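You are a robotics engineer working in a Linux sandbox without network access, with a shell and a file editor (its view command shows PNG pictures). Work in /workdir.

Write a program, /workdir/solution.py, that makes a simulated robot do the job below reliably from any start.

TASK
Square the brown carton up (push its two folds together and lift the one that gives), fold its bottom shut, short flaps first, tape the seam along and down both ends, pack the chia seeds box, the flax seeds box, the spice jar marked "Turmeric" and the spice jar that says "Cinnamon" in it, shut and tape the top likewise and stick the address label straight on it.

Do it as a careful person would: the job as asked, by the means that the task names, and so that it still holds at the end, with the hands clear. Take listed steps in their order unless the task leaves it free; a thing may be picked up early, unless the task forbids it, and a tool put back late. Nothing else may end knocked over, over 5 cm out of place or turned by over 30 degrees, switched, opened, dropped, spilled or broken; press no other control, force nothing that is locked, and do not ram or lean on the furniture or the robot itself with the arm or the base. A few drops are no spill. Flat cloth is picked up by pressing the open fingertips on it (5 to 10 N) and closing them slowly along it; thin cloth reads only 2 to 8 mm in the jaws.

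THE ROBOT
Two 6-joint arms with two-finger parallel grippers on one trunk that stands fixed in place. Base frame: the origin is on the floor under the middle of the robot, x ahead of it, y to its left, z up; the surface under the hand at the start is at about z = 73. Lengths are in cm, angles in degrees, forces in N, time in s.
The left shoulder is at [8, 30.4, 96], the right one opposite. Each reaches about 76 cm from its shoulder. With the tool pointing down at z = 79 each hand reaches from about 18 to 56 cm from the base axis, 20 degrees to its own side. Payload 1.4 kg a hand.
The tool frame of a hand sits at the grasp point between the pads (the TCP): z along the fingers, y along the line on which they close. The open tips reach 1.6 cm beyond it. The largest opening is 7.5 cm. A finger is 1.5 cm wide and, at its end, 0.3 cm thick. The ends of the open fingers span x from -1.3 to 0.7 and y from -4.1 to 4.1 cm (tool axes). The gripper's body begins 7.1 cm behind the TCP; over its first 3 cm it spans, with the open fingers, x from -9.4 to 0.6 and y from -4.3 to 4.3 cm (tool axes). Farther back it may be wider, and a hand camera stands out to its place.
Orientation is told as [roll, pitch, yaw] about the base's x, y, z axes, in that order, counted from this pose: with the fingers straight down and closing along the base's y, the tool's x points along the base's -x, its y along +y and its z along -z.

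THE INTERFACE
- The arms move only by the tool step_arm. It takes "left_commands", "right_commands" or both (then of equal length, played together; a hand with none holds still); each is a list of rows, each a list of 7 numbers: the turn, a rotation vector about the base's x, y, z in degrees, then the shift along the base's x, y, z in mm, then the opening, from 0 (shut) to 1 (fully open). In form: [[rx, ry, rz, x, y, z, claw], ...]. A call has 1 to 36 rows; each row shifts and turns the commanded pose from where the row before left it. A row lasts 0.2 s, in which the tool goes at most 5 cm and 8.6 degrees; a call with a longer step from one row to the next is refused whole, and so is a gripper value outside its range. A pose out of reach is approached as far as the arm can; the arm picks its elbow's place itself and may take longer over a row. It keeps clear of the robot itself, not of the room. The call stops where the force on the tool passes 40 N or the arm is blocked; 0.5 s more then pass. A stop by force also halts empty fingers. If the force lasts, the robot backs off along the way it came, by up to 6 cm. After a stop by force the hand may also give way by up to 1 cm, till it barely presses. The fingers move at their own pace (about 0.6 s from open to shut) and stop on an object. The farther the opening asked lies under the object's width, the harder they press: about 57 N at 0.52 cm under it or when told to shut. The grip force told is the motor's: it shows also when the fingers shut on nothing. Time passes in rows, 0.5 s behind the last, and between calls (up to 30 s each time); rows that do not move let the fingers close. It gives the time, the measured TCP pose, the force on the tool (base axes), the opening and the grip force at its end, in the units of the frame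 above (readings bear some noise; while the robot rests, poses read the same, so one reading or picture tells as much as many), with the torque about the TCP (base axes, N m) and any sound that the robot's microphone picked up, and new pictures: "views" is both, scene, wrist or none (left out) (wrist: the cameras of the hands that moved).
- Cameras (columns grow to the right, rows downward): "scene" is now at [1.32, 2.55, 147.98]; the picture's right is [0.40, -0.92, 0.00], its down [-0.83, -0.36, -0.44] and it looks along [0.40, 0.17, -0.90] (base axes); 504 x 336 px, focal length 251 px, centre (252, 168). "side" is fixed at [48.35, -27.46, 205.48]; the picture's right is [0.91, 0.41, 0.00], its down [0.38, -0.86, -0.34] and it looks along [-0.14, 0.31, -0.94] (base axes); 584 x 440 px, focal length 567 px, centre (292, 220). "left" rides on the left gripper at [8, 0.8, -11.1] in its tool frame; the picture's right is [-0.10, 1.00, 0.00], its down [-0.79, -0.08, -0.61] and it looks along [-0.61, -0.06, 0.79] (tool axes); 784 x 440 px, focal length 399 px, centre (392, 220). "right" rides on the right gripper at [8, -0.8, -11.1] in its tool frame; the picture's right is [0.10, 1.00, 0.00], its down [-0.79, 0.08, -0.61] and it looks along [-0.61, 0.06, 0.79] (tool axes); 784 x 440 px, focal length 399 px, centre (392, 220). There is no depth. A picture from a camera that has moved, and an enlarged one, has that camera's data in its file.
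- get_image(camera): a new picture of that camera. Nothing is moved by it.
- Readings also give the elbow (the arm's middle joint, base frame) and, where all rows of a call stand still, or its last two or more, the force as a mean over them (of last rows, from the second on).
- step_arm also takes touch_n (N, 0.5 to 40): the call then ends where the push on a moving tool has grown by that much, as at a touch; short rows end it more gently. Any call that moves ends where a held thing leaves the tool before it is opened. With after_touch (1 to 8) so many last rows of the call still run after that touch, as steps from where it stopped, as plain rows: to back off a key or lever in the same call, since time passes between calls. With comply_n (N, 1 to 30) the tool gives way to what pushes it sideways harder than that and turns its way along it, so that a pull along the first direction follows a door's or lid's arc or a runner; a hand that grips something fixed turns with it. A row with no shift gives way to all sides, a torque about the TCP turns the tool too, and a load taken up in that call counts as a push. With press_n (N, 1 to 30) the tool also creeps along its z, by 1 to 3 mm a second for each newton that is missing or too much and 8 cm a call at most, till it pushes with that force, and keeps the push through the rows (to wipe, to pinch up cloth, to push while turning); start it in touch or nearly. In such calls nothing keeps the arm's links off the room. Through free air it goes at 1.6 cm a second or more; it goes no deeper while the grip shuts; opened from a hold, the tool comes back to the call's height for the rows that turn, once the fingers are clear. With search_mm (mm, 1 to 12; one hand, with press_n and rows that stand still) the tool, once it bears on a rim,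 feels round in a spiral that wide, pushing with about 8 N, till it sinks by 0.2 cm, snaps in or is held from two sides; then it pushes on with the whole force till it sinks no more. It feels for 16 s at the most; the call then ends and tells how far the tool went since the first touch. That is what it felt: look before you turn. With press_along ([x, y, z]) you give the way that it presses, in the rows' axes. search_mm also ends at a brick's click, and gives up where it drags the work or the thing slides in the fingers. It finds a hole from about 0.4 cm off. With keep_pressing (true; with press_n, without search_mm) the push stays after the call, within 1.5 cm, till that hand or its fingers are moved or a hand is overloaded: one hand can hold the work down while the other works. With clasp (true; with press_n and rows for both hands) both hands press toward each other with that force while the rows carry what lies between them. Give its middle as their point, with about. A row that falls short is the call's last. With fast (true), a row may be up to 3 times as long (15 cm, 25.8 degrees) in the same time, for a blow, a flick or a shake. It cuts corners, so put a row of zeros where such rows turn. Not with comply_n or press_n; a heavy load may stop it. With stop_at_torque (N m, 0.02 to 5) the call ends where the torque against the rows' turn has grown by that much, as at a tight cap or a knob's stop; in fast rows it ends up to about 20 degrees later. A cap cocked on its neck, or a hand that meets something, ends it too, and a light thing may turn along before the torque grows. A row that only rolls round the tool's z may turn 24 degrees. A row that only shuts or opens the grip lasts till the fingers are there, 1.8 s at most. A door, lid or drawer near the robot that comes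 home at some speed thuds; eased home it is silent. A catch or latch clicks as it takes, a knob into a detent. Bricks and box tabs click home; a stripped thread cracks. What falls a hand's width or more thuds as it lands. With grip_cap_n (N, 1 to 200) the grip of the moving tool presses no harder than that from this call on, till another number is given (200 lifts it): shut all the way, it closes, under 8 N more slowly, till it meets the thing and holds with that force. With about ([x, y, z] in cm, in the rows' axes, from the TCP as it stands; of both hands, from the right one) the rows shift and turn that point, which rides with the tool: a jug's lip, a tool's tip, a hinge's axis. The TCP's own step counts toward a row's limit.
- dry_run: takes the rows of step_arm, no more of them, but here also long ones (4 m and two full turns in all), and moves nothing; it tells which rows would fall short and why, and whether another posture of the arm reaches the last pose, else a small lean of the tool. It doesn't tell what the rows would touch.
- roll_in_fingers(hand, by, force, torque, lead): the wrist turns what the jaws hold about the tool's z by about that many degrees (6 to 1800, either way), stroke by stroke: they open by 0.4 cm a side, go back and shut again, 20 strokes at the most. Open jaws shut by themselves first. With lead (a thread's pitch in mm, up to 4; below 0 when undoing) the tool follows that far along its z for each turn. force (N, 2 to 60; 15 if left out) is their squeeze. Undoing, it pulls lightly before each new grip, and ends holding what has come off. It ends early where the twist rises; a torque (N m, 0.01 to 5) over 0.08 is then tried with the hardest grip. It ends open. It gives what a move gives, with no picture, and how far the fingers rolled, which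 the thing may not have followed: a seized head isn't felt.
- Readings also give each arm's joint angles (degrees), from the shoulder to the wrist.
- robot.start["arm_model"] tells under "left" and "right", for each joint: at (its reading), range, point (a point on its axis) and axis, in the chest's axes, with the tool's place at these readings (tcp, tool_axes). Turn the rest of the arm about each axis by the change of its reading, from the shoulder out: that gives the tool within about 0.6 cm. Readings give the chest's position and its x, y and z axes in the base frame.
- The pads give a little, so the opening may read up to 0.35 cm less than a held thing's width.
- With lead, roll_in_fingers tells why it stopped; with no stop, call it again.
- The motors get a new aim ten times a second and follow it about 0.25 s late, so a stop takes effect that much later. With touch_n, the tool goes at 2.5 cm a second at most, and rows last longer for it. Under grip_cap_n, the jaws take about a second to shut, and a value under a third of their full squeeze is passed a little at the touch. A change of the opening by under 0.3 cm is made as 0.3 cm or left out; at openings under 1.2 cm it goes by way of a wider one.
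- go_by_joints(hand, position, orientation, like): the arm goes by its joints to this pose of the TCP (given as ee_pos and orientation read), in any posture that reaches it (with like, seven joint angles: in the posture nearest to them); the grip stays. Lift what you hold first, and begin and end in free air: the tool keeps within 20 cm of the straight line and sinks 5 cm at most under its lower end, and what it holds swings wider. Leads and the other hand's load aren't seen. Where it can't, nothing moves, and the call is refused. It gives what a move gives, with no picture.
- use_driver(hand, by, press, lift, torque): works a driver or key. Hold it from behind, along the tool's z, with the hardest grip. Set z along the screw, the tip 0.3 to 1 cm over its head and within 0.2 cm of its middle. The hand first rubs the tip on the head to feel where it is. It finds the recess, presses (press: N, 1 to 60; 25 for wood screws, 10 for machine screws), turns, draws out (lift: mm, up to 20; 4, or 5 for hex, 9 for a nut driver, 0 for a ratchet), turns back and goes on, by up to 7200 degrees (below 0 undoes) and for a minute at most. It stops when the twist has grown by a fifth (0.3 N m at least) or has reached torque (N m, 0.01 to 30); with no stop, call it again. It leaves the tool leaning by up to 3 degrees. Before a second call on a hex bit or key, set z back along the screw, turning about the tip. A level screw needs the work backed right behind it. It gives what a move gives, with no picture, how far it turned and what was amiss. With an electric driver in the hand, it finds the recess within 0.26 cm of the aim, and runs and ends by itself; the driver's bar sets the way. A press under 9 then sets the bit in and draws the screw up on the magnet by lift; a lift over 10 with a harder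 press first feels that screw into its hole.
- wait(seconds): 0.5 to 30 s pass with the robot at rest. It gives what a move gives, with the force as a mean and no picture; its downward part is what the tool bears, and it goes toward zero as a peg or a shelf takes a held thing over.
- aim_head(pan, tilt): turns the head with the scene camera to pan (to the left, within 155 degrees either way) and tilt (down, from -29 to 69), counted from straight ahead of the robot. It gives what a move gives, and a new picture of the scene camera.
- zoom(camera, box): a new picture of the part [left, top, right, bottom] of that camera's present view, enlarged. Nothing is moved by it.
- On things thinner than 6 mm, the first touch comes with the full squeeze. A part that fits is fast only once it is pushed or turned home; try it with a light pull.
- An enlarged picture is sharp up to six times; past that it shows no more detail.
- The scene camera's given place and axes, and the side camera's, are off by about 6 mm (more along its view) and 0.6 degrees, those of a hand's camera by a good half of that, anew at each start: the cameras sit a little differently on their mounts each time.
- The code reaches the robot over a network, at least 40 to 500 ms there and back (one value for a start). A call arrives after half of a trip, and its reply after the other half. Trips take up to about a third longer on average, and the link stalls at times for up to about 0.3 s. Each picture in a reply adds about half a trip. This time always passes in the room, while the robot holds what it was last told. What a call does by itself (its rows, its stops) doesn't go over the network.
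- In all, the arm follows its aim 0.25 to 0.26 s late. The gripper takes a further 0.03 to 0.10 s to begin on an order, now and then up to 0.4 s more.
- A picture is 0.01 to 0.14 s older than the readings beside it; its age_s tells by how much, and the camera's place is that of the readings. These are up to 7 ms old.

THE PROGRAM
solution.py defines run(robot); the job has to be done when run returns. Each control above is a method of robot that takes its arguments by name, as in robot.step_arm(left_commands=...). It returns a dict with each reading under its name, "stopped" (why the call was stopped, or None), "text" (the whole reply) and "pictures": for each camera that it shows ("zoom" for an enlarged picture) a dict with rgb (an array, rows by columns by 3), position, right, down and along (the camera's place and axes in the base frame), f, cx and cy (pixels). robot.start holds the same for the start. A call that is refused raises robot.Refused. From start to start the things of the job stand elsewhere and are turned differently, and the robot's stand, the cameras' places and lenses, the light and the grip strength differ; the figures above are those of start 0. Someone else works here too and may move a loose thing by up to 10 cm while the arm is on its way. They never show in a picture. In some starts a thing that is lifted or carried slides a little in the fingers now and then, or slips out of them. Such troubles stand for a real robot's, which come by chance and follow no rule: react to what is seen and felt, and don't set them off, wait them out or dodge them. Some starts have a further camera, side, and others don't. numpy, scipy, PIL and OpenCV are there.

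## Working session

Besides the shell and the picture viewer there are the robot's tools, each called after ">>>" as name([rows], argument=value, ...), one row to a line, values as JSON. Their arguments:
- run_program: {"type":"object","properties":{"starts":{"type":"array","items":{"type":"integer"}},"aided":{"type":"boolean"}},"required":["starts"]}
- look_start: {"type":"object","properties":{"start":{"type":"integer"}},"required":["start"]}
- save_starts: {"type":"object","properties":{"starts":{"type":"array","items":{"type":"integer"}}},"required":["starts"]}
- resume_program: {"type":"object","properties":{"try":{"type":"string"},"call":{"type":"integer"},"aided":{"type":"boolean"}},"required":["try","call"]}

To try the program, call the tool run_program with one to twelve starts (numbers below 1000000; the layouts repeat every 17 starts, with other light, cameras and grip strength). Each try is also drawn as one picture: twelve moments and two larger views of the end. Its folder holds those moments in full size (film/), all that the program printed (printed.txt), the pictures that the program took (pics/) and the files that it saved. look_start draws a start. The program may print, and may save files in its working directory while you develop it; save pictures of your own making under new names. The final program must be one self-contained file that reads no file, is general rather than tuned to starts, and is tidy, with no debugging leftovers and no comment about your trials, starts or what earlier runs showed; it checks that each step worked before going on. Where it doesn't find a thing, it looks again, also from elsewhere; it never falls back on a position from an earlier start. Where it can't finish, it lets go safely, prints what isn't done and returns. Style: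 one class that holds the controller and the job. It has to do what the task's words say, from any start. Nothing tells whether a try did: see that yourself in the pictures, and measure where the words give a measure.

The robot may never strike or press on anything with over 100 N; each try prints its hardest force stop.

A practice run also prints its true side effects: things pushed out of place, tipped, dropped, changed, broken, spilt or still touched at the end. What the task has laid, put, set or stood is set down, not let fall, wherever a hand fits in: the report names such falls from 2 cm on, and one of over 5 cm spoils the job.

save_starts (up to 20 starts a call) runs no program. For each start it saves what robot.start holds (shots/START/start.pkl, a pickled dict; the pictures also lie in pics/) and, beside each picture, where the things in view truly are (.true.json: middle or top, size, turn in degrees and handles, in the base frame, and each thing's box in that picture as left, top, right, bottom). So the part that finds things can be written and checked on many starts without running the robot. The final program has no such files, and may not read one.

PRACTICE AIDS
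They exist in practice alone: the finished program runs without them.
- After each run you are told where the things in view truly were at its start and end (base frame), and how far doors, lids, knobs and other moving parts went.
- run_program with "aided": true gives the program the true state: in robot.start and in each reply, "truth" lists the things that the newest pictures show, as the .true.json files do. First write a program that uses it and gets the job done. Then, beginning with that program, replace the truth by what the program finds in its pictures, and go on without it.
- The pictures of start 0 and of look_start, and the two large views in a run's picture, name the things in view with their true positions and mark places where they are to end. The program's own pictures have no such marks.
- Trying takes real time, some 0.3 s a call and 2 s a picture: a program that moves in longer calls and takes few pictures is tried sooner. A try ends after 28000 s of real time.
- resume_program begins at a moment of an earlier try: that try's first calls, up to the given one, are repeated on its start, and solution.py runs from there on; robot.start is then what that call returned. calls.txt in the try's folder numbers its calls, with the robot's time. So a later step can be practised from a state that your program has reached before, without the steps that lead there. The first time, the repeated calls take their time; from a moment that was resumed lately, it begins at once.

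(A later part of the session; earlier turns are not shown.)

View /workdir/view/tapes160.png

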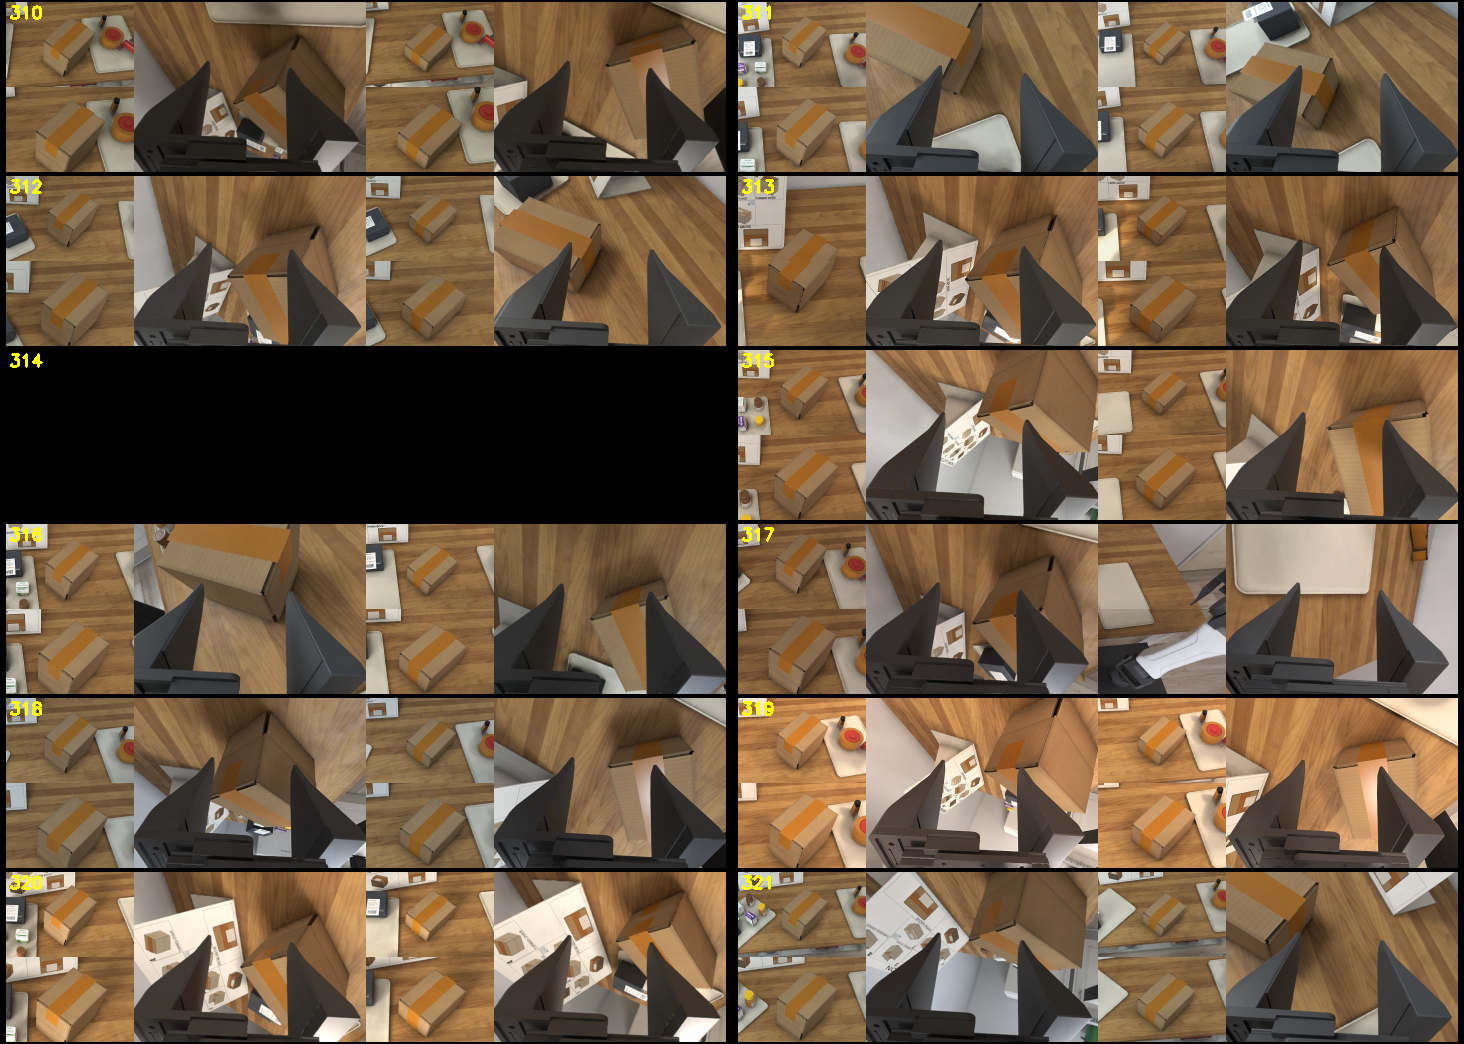

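>>> run_program(starts=[322,323,324,325,326,327])

```text
start 322: the program ran to its end; ended at 1495 s after 560 calls; force stops 0; side effects: none; picture: runs/161_start322/film.png
truly, at the start (base frame, cm): brown carton middle [45.8, -10.5, 73.2], turned -88.0 degrees; chia seeds box middle [38.1, 24.2, 77.2], turned -19.0 degrees; brown carton inside top [41.5, -10.6, 79.8], turned -88.0 degrees; flax seeds box middle [47.9, 20.0, 77.2], turned -28.0 degrees; spice jar middle [34.9, 16.3, 77.0], turned -13.0 degrees; spice jar middle [44.5, 12.2, 77.0], turned -31.0 degrees; address label middle [46.9, 31.4, 81.0], turned -23.0 degrees; brown carton left bottom flap middle [37.9, -8.2, 73.8], turned to 0.0 degrees (shut 90.0, open 0.0); brown carton front bottom flap middle [37.6, -10.7, 73.2], turned to 0.0 degrees (shut 90.0, open 0.0); label feeder middle [48.4, 34.9, 77.2], turned -23.0 degrees; brown carton back bottom flap middle [38.0, -23.7, 74.0], turned to 0.0 degrees (shut 90.0, open 0.0); brown carton left wall middle [45.7, -8.0, 73.8], turned to 2.0 degrees (shut 90.0, open 0.0); lid middle [34.9, 16.3, 79.9], turned -13.0 degrees; lid middle [44.5, 12.2, 79.9], turned -31.0 degrees; brown carton back wall middle [46.2, -23.5, 74.0], turned to 178.0 degrees (shut 90.0, open 0.0); brown carton left top flap middle [53.4, -7.7, 73.8], turned to 0.0 degrees (shut 90.0, open 0.0)
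truly, at the end (base frame, cm): chia seeds box middle [50.9, -19.7, 77.4], turned 42.0 degrees; brown carton inside top [46.9, -18.7, 73.8], turned -48.0 degrees; flax seeds box middle [46.7, -14.6, 77.4], turned 41.0 degrees; spice jar middle [46.6, -23.6, 77.2], turned 58.0 degrees; spice jar middle [43.3, -19.5, 77.1], turned 28.0 degrees; address label middle [49.1, -16.5, 83.0], turned -139.0 degrees; red tape gun middle [44.5, -46.8, 76.4], turned -7.0 degrees; parcel fittings tray middle [44.3, -46.9, 73.4], turned -98.0 degrees; label feeder middle [48.4, 34.9, 77.2], turned -23.0 degrees; brown carton back wall middle [42.0, -23.2, 78.0], turned to 90.3 degrees (shut 90.0, open 0.0)
truly, parts that move: brown carton left bottom flap turns from 90 (shut) to 0 (open) degrees: 0 at the start, -0.3 to 107.9 on the way, 89.6 at the end; brown carton front bottom flap turns from 90 (shut) to 0 (open) degrees: 0 at the start, -1.5 to 90.4 on the way, 90 at the end; brown carton back bottom flap turns from 90 (shut) to 0 (open) degrees: 0 at the start, -14.5 to 90.4 on the way, 90 at the end; brown carton left wall turns from 90 (shut) to 0 (open) degrees: 2 at the start, 2 to 91.6 on the way, 89.7 at the end; brown carton back wall turns from 90 (shut) to 0 (open) degrees: 178 at the start, 45 to 178 on the way, 90.3 at the end; brown carton left top flap turns from 90 (shut) to 0 (open) degrees: 0 at the start, 0 to 99.9 on the way, 89.9 at the end; brown carton front top flap turns from 90 (shut) to 0 (open) degrees: 0 at the start, -12.9 to 90.4 on the way, 90.2 at the end; brown carton right bottom flap turns from 90 (shut) to 0 (open) degrees: -0 at the start, -1 to 109.6 on the way, 89.6 at the end
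The carton is packed, taped and labelled.

start 323: the program ran to its end; ended at 1566 s after 587 calls; force stops 0; side effects: none; picture: runs/161_start323/film.png
truly, at the start (base frame, cm): brown carton middle [33.4, -1.2, 73.2], turned -84.0 degrees; chia seeds box middle [35.5, 38.8, 77.2], turned -134.0 degrees; brown carton inside top [29.2, -1.6, 79.8], turned -84.0 degrees; flax seeds box middle [27.5, 31.7, 77.2], turned -143.0 degrees; spice jar middle [29.7, 45.1, 77.0], turned -128.0 degrees; spice jar middle [21.9, 38.1, 77.0], turned -146.0 degrees; address label middle [38.4, 27.8, 81.0], turned -138.0 degrees; lid middle [29.7, 45.1, 79.9], turned -128.0 degrees; lid middle [21.9, 38.1, 79.9], turned -146.0 degrees; brown carton left bottom flap middle [25.4, 0.6, 73.8], turned to 0.0 degrees (shut 90.0, open 0.0); brown carton left wall middle [33.1, 1.3, 73.8], turned to 2.0 degrees (shut 90.0, open 0.0); brown carton front bottom flap middle [25.3, -2.0, 73.2], turned to 0.0 degrees (shut 90.0, open 0.0); parcel parts tray middle [34.3, 32.4, 73.4], turned -138.0 degrees; brown carton left top flap middle [40.8, 2.1, 73.8], turned to 0.0 degrees (shut 90.0, open 0.0); label feeder middle [40.9, 25.0, 77.2], turned -138.0 degrees; brown carton front top flap middle [41.5, -0.4, 73.2], turned to 0.0 degrees (shut 90.0, open 0.0)
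truly, at the end (base frame, cm): chia seeds box middle [51.1, -18.8, 77.4], turned -139.0 degrees; brown carton inside top [47.2, -17.7, 73.8], turned -48.0 degrees; flax seeds box middle [47.0, -13.7, 77.4], turned -139.0 degrees; spice jar middle [47.3, -22.6, 77.2], turned -117.0 degrees; spice jar middle [42.8, -17.5, 77.2], turned -102.0 degrees; address label middle [49.2, -15.4, 83.0], turned -139.0 degrees; red tape gun middle [32.7, -42.4, 76.4], turned 0.0 degrees; parcel fittings tray middle [33.0, -42.7, 73.4], turned -89.0 degrees; parcel parts tray middle [34.3, 32.4, 73.4], turned -138.0 degrees; label feeder middle [40.9, 25.0, 77.2], turned -138.0 degrees
truly, parts that move: brown carton left bottom flap turns from 90 (shut) to 0 (open) degrees: 0 at the start, -0.4 to 107.5 on the way, 89.6 at the end; brown carton left wall turns from 90 (shut) to 0 (open) degrees: 2 at the start, 2 to 91.7 on the way, 89.6 at the end; brown carton front bottom flap turns from 90 (shut) to 0 (open) degrees: 0 at the start, -0.3 to 90.4 on the way, 90 at the end; brown carton left top flap turns from 90 (shut) to 0 (open) degrees: 0 at the start, 0 to 100.1 on the way, 89.9 at the end; brown carton front top flap turns from 90 (shut) to 0 (open) degrees: 0 at the start, -10.7 to 90.4 on the way, 90.2 at the end; brown carton back bottom flap turns from 90 (shut) to 0 (open) degrees: 0 at the start, -13.3 to 90.4 on the way, 90 at the end; brown carton back wall turns from 90 (shut) to 0 (open) degrees: 178 at the start, 45 to 178 on the way, 90.4 at the end; brown carton back top flap turns from 90 (shut) to 0 (open) degrees: 0 at the start, -0.7 to 90.4 on the way, 90.2 at the end
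The carton is packed, taped and labelled.

start 324: the program ran to its end; ended at 1544 s after 599 calls; force stops 0; side effects: none; picture: runs/161_start324/film.png
truly, at the start (base frame, cm): brown carton middle [40.9, -8.2, 73.2], turned -102.0 degrees; chia seeds box middle [47.4, 16.7, 77.2], turned 97.0 degrees; brown carton inside top [36.8, -7.4, 79.8], turned -102.0 degrees; flax seeds box middle [46.8, 27.3, 77.2], turned 88.0 degrees; spice jar middle [55.9, 17.3, 77.0], turned 103.0 degrees; spice jar middle [55.3, 27.8, 77.0], turned 85.0 degrees; address label middle [37.0, 21.3, 81.0], turned 93.0 degrees; brown carton left bottom flap middle [33.8, -4.2, 73.8], turned to 0.0 degrees (shut 90.0, open 0.0); brown carton front bottom flap middle [32.9, -6.6, 73.2], turned to 0.0 degrees (shut 90.0, open 0.0); brown carton back bottom flap middle [30.3, -19.3, 74.0], turned to 0.0 degrees (shut 90.0, open 0.0); brown carton left wall middle [41.4, -5.8, 73.8], turned to 2.0 degrees (shut 90.0, open 0.0); brown carton back wall middle [38.3, -20.9, 74.0], turned to 178.0 degrees (shut 90.0, open 0.0); brown carton left top flap middle [49.0, -7.3, 73.8], turned to 0.0 degrees (shut 90.0, open 0.0); brown carton front top flap middle [48.9, -9.8, 73.2], turned to 0.0 degrees (shut 90.0, open 0.0); brown carton back top flap middle [46.3, -22.6, 74.0], turned to 0.0 degrees (shut 90.0, open 0.0); label feeder middle [33.2, 21.1, 77.2], turned 93.0 degrees
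truly, at the end (base frame, cm): brown carton middle [51.7, -14.3, 78.0], turned -48.0 degrees; chia seeds box middle [50.5, -19.4, 77.4], turned -139.0 degrees; flax seeds box middle [46.4, -14.5, 77.4], turned -138.0 degrees; spice jar middle [46.5, -23.3, 77.2], turned 155.0 degrees; spice jar middle [42.1, -18.4, 77.2], turned -141.0 degrees; address label middle [49.2, -16.9, 83.0], turned 42.0 degrees; red tape gun middle [44.2, -48.9, 76.4], turned 11.0 degrees; parcel fittings tray middle [44.3, -49.3, 73.4], turned -79.0 degrees; label feeder middle [33.2, 21.1, 77.2], turned 93.0 degrees; brown carton back wall middle [41.7, -23.2, 78.0], turned to 90.4 degrees (shut 90.0, open 0.0)
truly, parts that move: brown carton left bottom flap turns from 90 (shut) to 0 (open) degrees: 0 at the start, 0 to 107.4 on the way, 89.6 at the end; brown carton front bottom flap turns from 90 (shut) to 0 (open) degrees: 0 at the start, 0 to 90.4 on the way, 90 at the end; brown carton back bottom flap turns from 90 (shut) to 0 (open) degrees: 0 at the start, -12.1 to 90.4 on the way, 90 at the end; brown carton left wall turns from 90 (shut) to 0 (open) degrees: 2 at the start, 2 to 91.6 on the way, 89.6 at the end; brown carton back wall turns from 90 (shut) to 0 (open) degrees: 178 at the start, 45 to 178 on the way, 90.4 at the end; brown carton left top flap turns from 90 (shut) to 0 (open) degrees: 0 at the start, 0 to 99.9 on the way, 89.9 at the end; brown carton front top flap turns from 90 (shut) to 0 (open) degrees: 0 at the start, -11.7 to 90.4 on the way, 90.2 at the end; brown carton back top flap turns from 90 (shut) to 0 (open) degrees: 0 at the start, 0 to 90.4 on the way, 90.2 at the end
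The carton is packed, taped and labelled.

start 325: the program ran to its end; ended at 1555 s after 601 calls; force stops 0; side effects: none; picture: runs/161_start325/film.png
truly, at the start (base frame, cm): brown carton middle [40.4, -9.9, 73.2], turned -94.0 degrees; chia seeds box middle [32.5, 17.2, 77.2], turned 21.0 degrees; brown carton inside top [36.2, -9.7, 79.8], turned -94.0 degrees; flax seeds box middle [42.7, 20.4, 77.2], turned 12.0 degrees; spice jar middle [35.2, 9.1, 77.0], turned 27.0 degrees; spice jar middle [45.2, 12.2, 77.0], turned 9.0 degrees; address label middle [34.5, 28.4, 81.0], turned 17.0 degrees; lid middle [35.2, 9.1, 79.9], turned 27.0 degrees; lid middle [45.2, 12.2, 79.9], turned 9.0 degrees; label feeder middle [33.3, 32.0, 77.2], turned 17.0 degrees; parcel parts tray middle [36.3, 22.6, 73.4], turned 17.0 degrees; brown carton left bottom flap middle [32.8, -6.9, 73.8], turned to 0.0 degrees (shut 90.0, open 0.0); brown carton front bottom flap middle [32.2, -9.4, 73.2], turned to 0.0 degrees (shut 90.0, open 0.0); brown carton left wall middle [40.5, -7.4, 73.8], turned to 2.0 degrees (shut 90.0, open 0.0); brown carton back bottom flap middle [31.4, -22.4, 74.0], turned to 0.0 degrees (shut 90.0, open 0.0); brown carton left top flap middle [48.3, -7.9, 73.8], turned to 0.0 degrees (shut 90.0, open 0.0)
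truly, at the end (base frame, cm): chia seeds box middle [50.6, -19.3, 77.4], turned -138.0 degrees; brown carton inside top [46.5, -18.2, 73.8], turned -49.0 degrees; flax seeds box middle [46.1, -14.3, 77.4], turned 42.0 degrees; spice jar middle [46.2, -23.0, 77.2], turned 26.0 degrees; spice jar middle [42.0, -18.1, 77.2], turned 67.0 degrees; address label middle [48.6, -15.9, 83.0], turned -138.0 degrees; red tape gun middle [37.9, -45.4, 76.4], turned -3.0 degrees; parcel fittings tray middle [37.9, -45.6, 73.4], turned -93.0 degrees; label feeder middle [33.3, 32.0, 77.2], turned 17.0 degrees; brown carton back wall middle [41.5, -22.7, 78.0], turned to 90.5 degrees (shut 90.0, open 0.0); brown carton back top flap middle [44.0, -20.5, 82.8], turned to 90.2 degrees (shut 90.0, open 0.0)
truly, parts that move: brown carton left bottom flap turns from 90 (shut) to 0 (open) degrees: 0 at the start, -0.2 to 108 on the way, 89.6 at the end; brown carton front bottom flap turns from 90 (shut) to 0 (open) degrees: 0 at the start, -1.7 to 90.4 on the way, 90 at the end; brown carton left wall turns from 90 (shut) to 0 (open) degrees: 2 at the start, 2 to 91.6 on the way, 89.5 at the end; brown carton back bottom flap turns from 90 (shut) to 0 (open) degrees: 0 at the start, -13.3 to 90.4 on the way, 90 at the end; brown carton left top flap turns from 90 (shut) to 0 (open) degrees: 0 at the start, 0 to 100 on the way, 89.9 at the end; brown carton back wall turns from 90 (shut) to 0 (open) degrees: 178 at the start, 45 to 178 on the way, 90.5 at the end; brown carton front top flap turns from 90 (shut) to 0 (open) degrees: 0 at the start, -11.3 to 90.4 on the way, 90.2 at the end; brown carton back top flap turns from 90 (shut) to 0 (open) degrees: 0 at the start, 0 to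 90.4 on the way, 90.2 at the end
The carton is packed, taped and labelled.

start 326: the program ran to its end; ended at 1677 s after 596 calls; force stops 0; side effects: none; picture: runs/161_start326/film.png
truly, at the start (base frame, cm): brown carton middle [47.2, -14.4, 73.2], turned -86.0 degrees; chia seeds box middle [43.1, 16.8, 77.2], turned -76.0 degrees; brown carton inside top [43.0, -14.6, 79.8], turned -86.0 degrees; flax seeds box middle [45.0, 6.3, 77.2], turned -85.0 degrees; spice jar middle [34.7, 15.1, 77.0], turned -70.0 degrees; spice jar middle [36.6, 4.7, 77.0], turned -88.0 degrees; address label middle [53.9, 13.5, 81.0], turned -80.0 degrees; lid middle [34.7, 15.1, 79.9], turned -70.0 degrees; lid middle [36.6, 4.7, 79.9], turned -88.0 degrees; parcel parts tray middle [47.9, 12.4, 73.4], turned -80.0 degrees; brown carton left bottom flap middle [39.3, -12.3, 73.8], turned to 0.0 degrees (shut 90.0, open 0.0); brown carton front bottom flap middle [39.1, -14.9, 73.2], turned to 0.0 degrees (shut 90.0, open 0.0); label feeder middle [57.7, 14.1, 77.2], turned -80.0 degrees; brown carton back bottom flap middle [39.9, -27.8, 74.0], turned to 0.0 degrees (shut 90.0, open 0.0); brown carton left wall middle [47.1, -11.9, 73.8], turned to 2.0 degrees (shut 90.0, open 0.0); brown carton back wall middle [48.0, -27.3, 74.0], turned to 178.0 degrees (shut 90.0, open 0.0)
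truly, at the end (base frame, cm): chia seeds box middle [50.1, -20.3, 77.4], turned 40.0 degrees; brown carton inside top [46.2, -19.2, 73.8], turned -48.0 degrees; flax seeds box middle [45.8, -15.6, 77.4], turned 41.0 degrees; spice jar middle [45.6, -24.2, 77.2], turned -87.0 degrees; spice jar middle [41.6, -19.1, 77.2], turned -163.0 degrees; address label middle [48.1, -17.1, 83.0], turned -139.0 degrees; red tape gun middle [48.4, -49.8, 76.4], turned 1.0 degrees; parcel fittings tray middle [48.9, -50.4, 73.4], turned -89.0 degrees; brown carton back wall middle [41.2, -23.7, 78.0], turned to 90.2 degrees (shut 90.0, open 0.0); brown carton back top flap middle [43.7, -21.5, 82.8], turned to 90.2 degrees (shut 90.0, open 0.0); lid middle [45.6, -24.1, 80.2], turned -87.0 degrees
truly, parts that move: brown carton left bottom flap turns from 90 (shut) to 0 (open) degrees: 0 at the start, 0 to 100 on the way, 89.6 at the end; brown carton front bottom flap turns from 90 (shut) to 0 (open) degrees: 0 at the start, -3.8 to 90.4 on the way, 90 at the end; brown carton back bottom flap turns from 90 (shut) to 0 (open) degrees: 0 at the start, -14.5 to 90.4 on the way, 90 at the end; brown carton left wall turns from 90 (shut) to 0 (open) degrees: 2 at the start, 2 to 131.8 on the way, 89.8 at the end; brown carton back wall turns from 90 (shut) to 0 (open) degrees: 178 at the start, 48.2 to 178 on the way, 90.2 at the end; brown carton left top flap turns from 90 (shut) to 0 (open) degrees: 0 at the start, 0 to 97.7 on the way, 89.8 at the end; brown carton front top flap turns from 90 (shut) to 0 (open) degrees: 0 at the start, -10.9 to 90.4 on the way, 90.2 at the end; brown carton right bottom flap turns from 90 (shut) to 0 (open) degrees: -0 at the start, -1.4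 to 109.8 on the way, 89.8 at the end
The carton is packed, taped and labelled.

start 327: the program ran to its end; ended at 1703 s after 626 calls; force stops 0; side effects: none; picture: runs/161_start327/film.png
truly, at the start (base frame, cm): brown carton middle [51.7, -6.3, 73.2], turned -82.0 degrees; chia seeds box middle [52.4, 25.7, 77.2], turned -93.0 degrees; brown carton inside top [47.5, -6.9, 79.8], turned -82.0 degrees; flax seeds box middle [51.0, 15.1, 77.2], turned -102.0 degrees; spice jar middle [44.0, 26.6, 77.0], turned -87.0 degrees; spice jar middle [42.6, 16.2, 77.0], turned -105.0 degrees; address label middle [61.7, 19.2, 81.0], turned -97.0 degrees; brown carton left bottom flap middle [43.7, -4.9, 73.8], turned to 0.0 degrees (shut 90.0, open 0.0); brown carton front bottom flap middle [43.7, -7.5, 73.2], turned to 0.0 degrees (shut 90.0, open 0.0); lid middle [42.6, 16.2, 79.9], turned -105.0 degrees; brown carton left wall middle [51.4, -3.8, 73.8], turned to 2.0 degrees (shut 90.0, open 0.0); brown carton back bottom flap middle [45.5, -20.3, 74.0], turned to 0.0 degrees (shut 90.0, open 0.0); brown carton right bottom flap middle [46.2, -22.7, 73.4], turned to -0.0 degrees (shut 90.0, open 0.0); lid middle [44.0, 26.6, 79.9], turned -87.0 degrees; brown carton back wall middle [53.5, -19.2, 74.0], turned to 178.0 degrees (shut 90.0, open 0.0); brown carton left top flap middle [59.0, -2.7, 73.8], turned to 0.0 degrees (shut 90.0, open 0.0)
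truly, at the end (base frame, cm): brown carton middle [51.6, -15.2, 78.0], turned -48.0 degrees; chia seeds box middle [50.6, -20.8, 77.4], turned 42.0 degrees; brown carton inside top [46.7, -19.6, 73.8], turned -48.0 degrees; flax seeds box middle [46.5, -15.5, 77.4], turned 41.0 degrees; spice jar middle [46.3, -24.3, 77.2], turned -89.0 degrees; spice jar middle [42.2, -19.5, 77.2], turned -48.0 degrees; address label middle [48.8, -17.5, 83.0], turned -137.0 degrees; brown carton back wall middle [41.8, -24.2, 78.0], turned to 90.5 degrees (shut 90.0, open 0.0); brown carton back top flap middle [44.2, -22.0, 82.8], turned to 90.2 degrees (shut 90.0, open 0.0); red tape gun middle [53.8, -43.8, 76.4], turned 2.0 degrees
truly, parts that move: brown carton left bottom flap turns from 90 (shut) to 0 (open) degrees: 0 at the start, 0 to 108.4 on the way, 89.6 at the end; brown carton front bottom flap turns from 90 (shut) to 0 (open) degrees: 0 at the start, -0.5 to 90.4 on the way, 90 at the end; brown carton left wall turns from 90 (shut) to 0 (open) degrees: 2 at the start, 2 to 91.8 on the way, 89.5 at the end; brown carton back bottom flap turns from 90 (shut) to 0 (open) degrees: 0 at the start, -12.7 to 90.4 on the way, 90 at the end; brown carton right bottom flap turns from 90 (shut) to 0 (open) degrees: -0 at the start, -1 to 107.9 on the way, 89.8 at the end; brown carton back wall turns from 90 (shut) to 0 (open) degrees: 178 at the start, 45 to 178 on the way, 90.5 at the end; brown carton left top flap turns from 90 (shut) to 0 (open) degrees: 0 at the start, 0 to 99.9 on the way, 89.9 at the end; brown carton front top flap turns from 90 (shut) to 0 (open) degrees: 0 at the start, -7.4 to 90.4 on the way, 90.2 at the end
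Setback: something is in the way of the left hand.
The carton is packed, taped and labelled.
```

```bash
cd /workdir && sed 's#view/a.png#view/tapes161.png#' tools/tapes.py > /tmp/tapes.py; timeout 30 ./py /tmp/tapes.py 161; cat > /tmp/m.py <<'E'
from PIL import Image, ImageDraw
t=Image.open('view/tapes161.png').convert('RGB')
im=Image.new('RGB',(max(t.width,1500),t.height+2*334)); im.paste(t,(0,0))
for i,s in enumerate(range(322,328)):
    p=Image.open(f'runs/161_start{s}/film.png').convert('RGB').crop((970,400,1270,600)).resize((500,333),Image.LANCZOS); ImageDraw.Draw(p).text((450,4),str(s),fill='yellow'); im.paste(p,(i%3*500,t.height+i//3*334))
im.save('view/end161.png')
E
./py /tmp/m.py; cmp solution.py runs/161_start322/solution.py && echo same; grep -n -E "open\(|pickle|truth|imwrite" solution.py | head; grep -n "#" solution.py | grep -v -- "-----" | cut -c1-170 | head -20
```

```text
161_start322 [327, 563] stops []
161_start323 [336, 591] stops []
161_start324 [340, 599] stops []
161_start325 [338, 436, 600] stops []
161_start326 [334, 426, 604] stops []
161_start327 [346, 633] stops []
same
24:STIFFNESS = np.array([80., 80, 80, 10, 10, 10]) * 100 * math.pi / 180  # N cm per degree
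27:TIP = 1.6  # from the TCP to the fingers' ends
28:HAND_EYE, HAND_GAZE = (8, 0, -11), np.array([-.447, 0, .894])  # a hand's camera and the middle of its view past the fingers
30:# Balls that fill a finger (x, z, radius; the tip first) and the rest of a hand (x, y, z, radius).
39:# The radii of the balls along an arm from wrist to shoulder, and how much more room the controller keeps between arms.
280:# Inner measures of the carton; its frame has x along the long walls and z along the tube.
283:# The skew is the angle between two walls: 0 when the carton is flat and 90 when it is square.
411:# The sizes of the goods as they stand, and then as they may lie after a fall.
415:# The tape gun lies on its side, with x towards its nose; it tapes with its -y ahead.
418:ROLLER_END = LENGTH / 2 + BOARD + ROLLER_RADIUS  # from the carton's middle to the roller on an end wall
525:# For each thing: its top's tones against the tray's, its model and its sizes.
532:# Where each of the goods is to stand in the carton, along and across it.
536:# Where (x, y, yaw) the arms are best able to work on the standing carton.
808:        self.whim = 0  # how far choices may stray from the best, so that a second try differs from the first
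809:        # What the calibration finds: the joints' offsets and give under load, and how bases and cameras sit.
815:        # What each arm was last told: as the controller knows it, and as pose and wrench in the room.
820:        # Obstacles by name, each a list of boxes.
830:        self.dropped = {}  # for goods that have slipped from a hand, the sizes in which they may now be seen
1070:                for hand in SIDE if reply['stopped'] else rows:  # a stop resets the aim of both arms
2075:            cost = depth / 8 - abs(along) / 2 - abs(lean) / 15  # keeps the gripper's body beyond the other flap's end
```

View /workdir/view/end161.png

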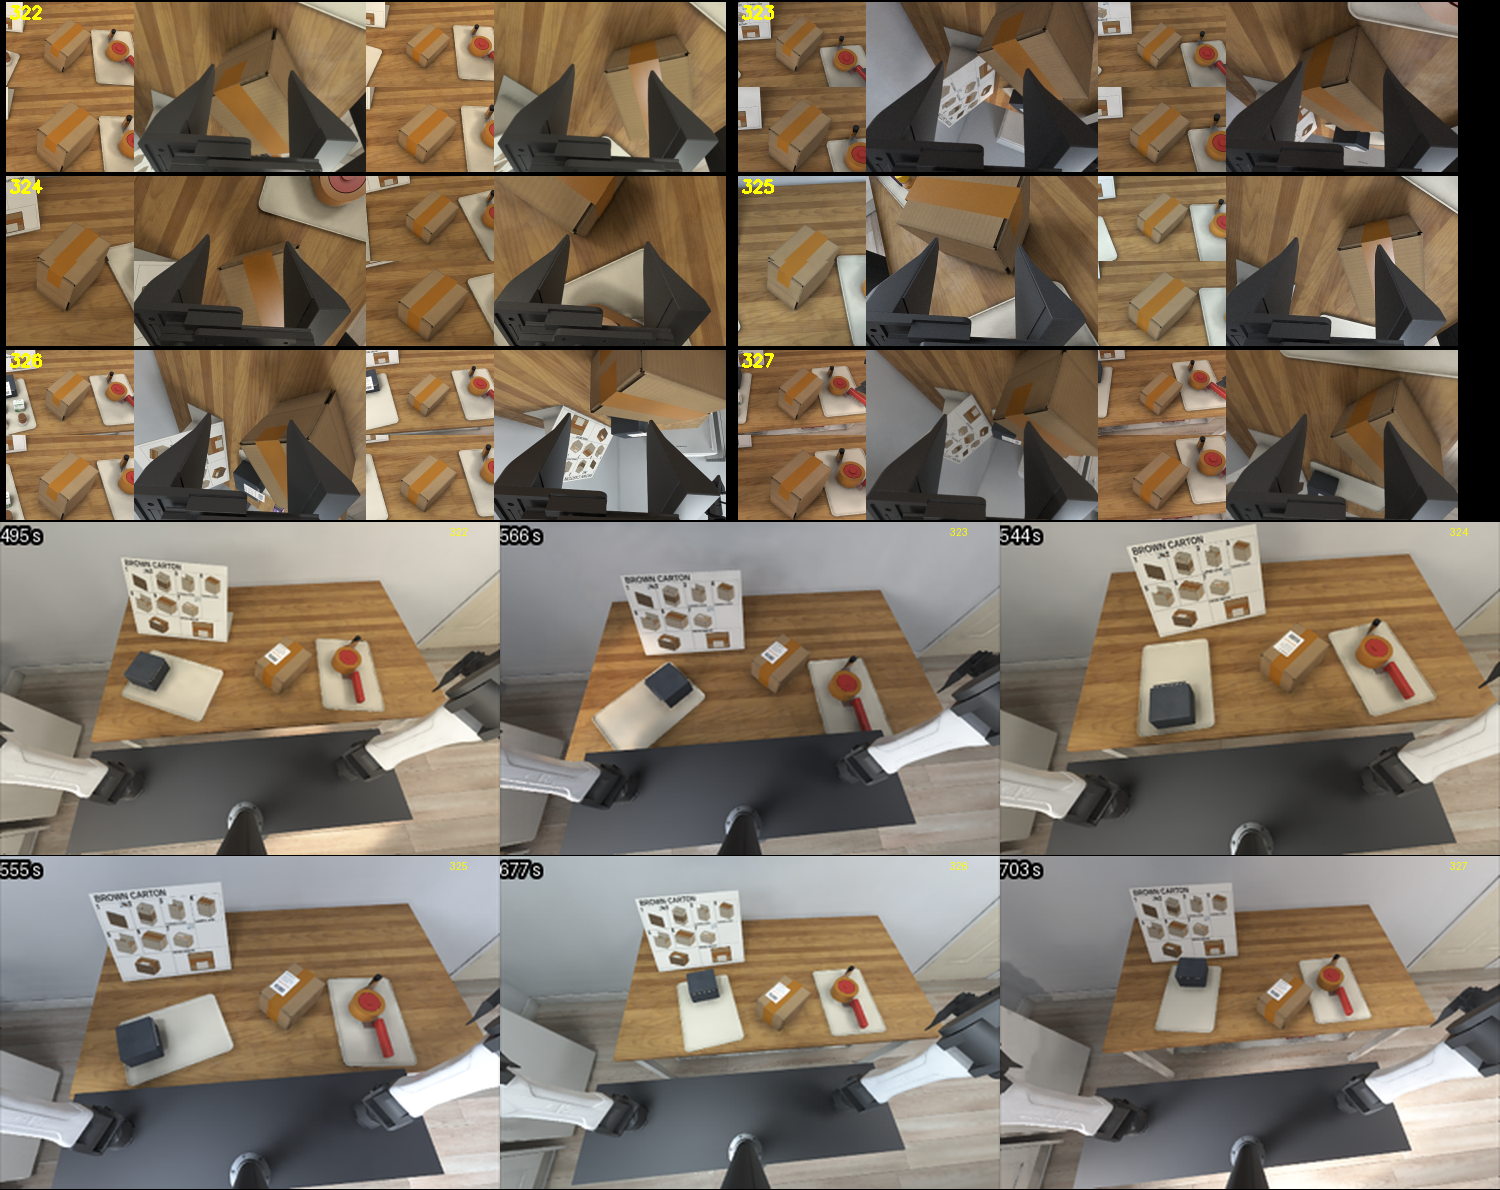

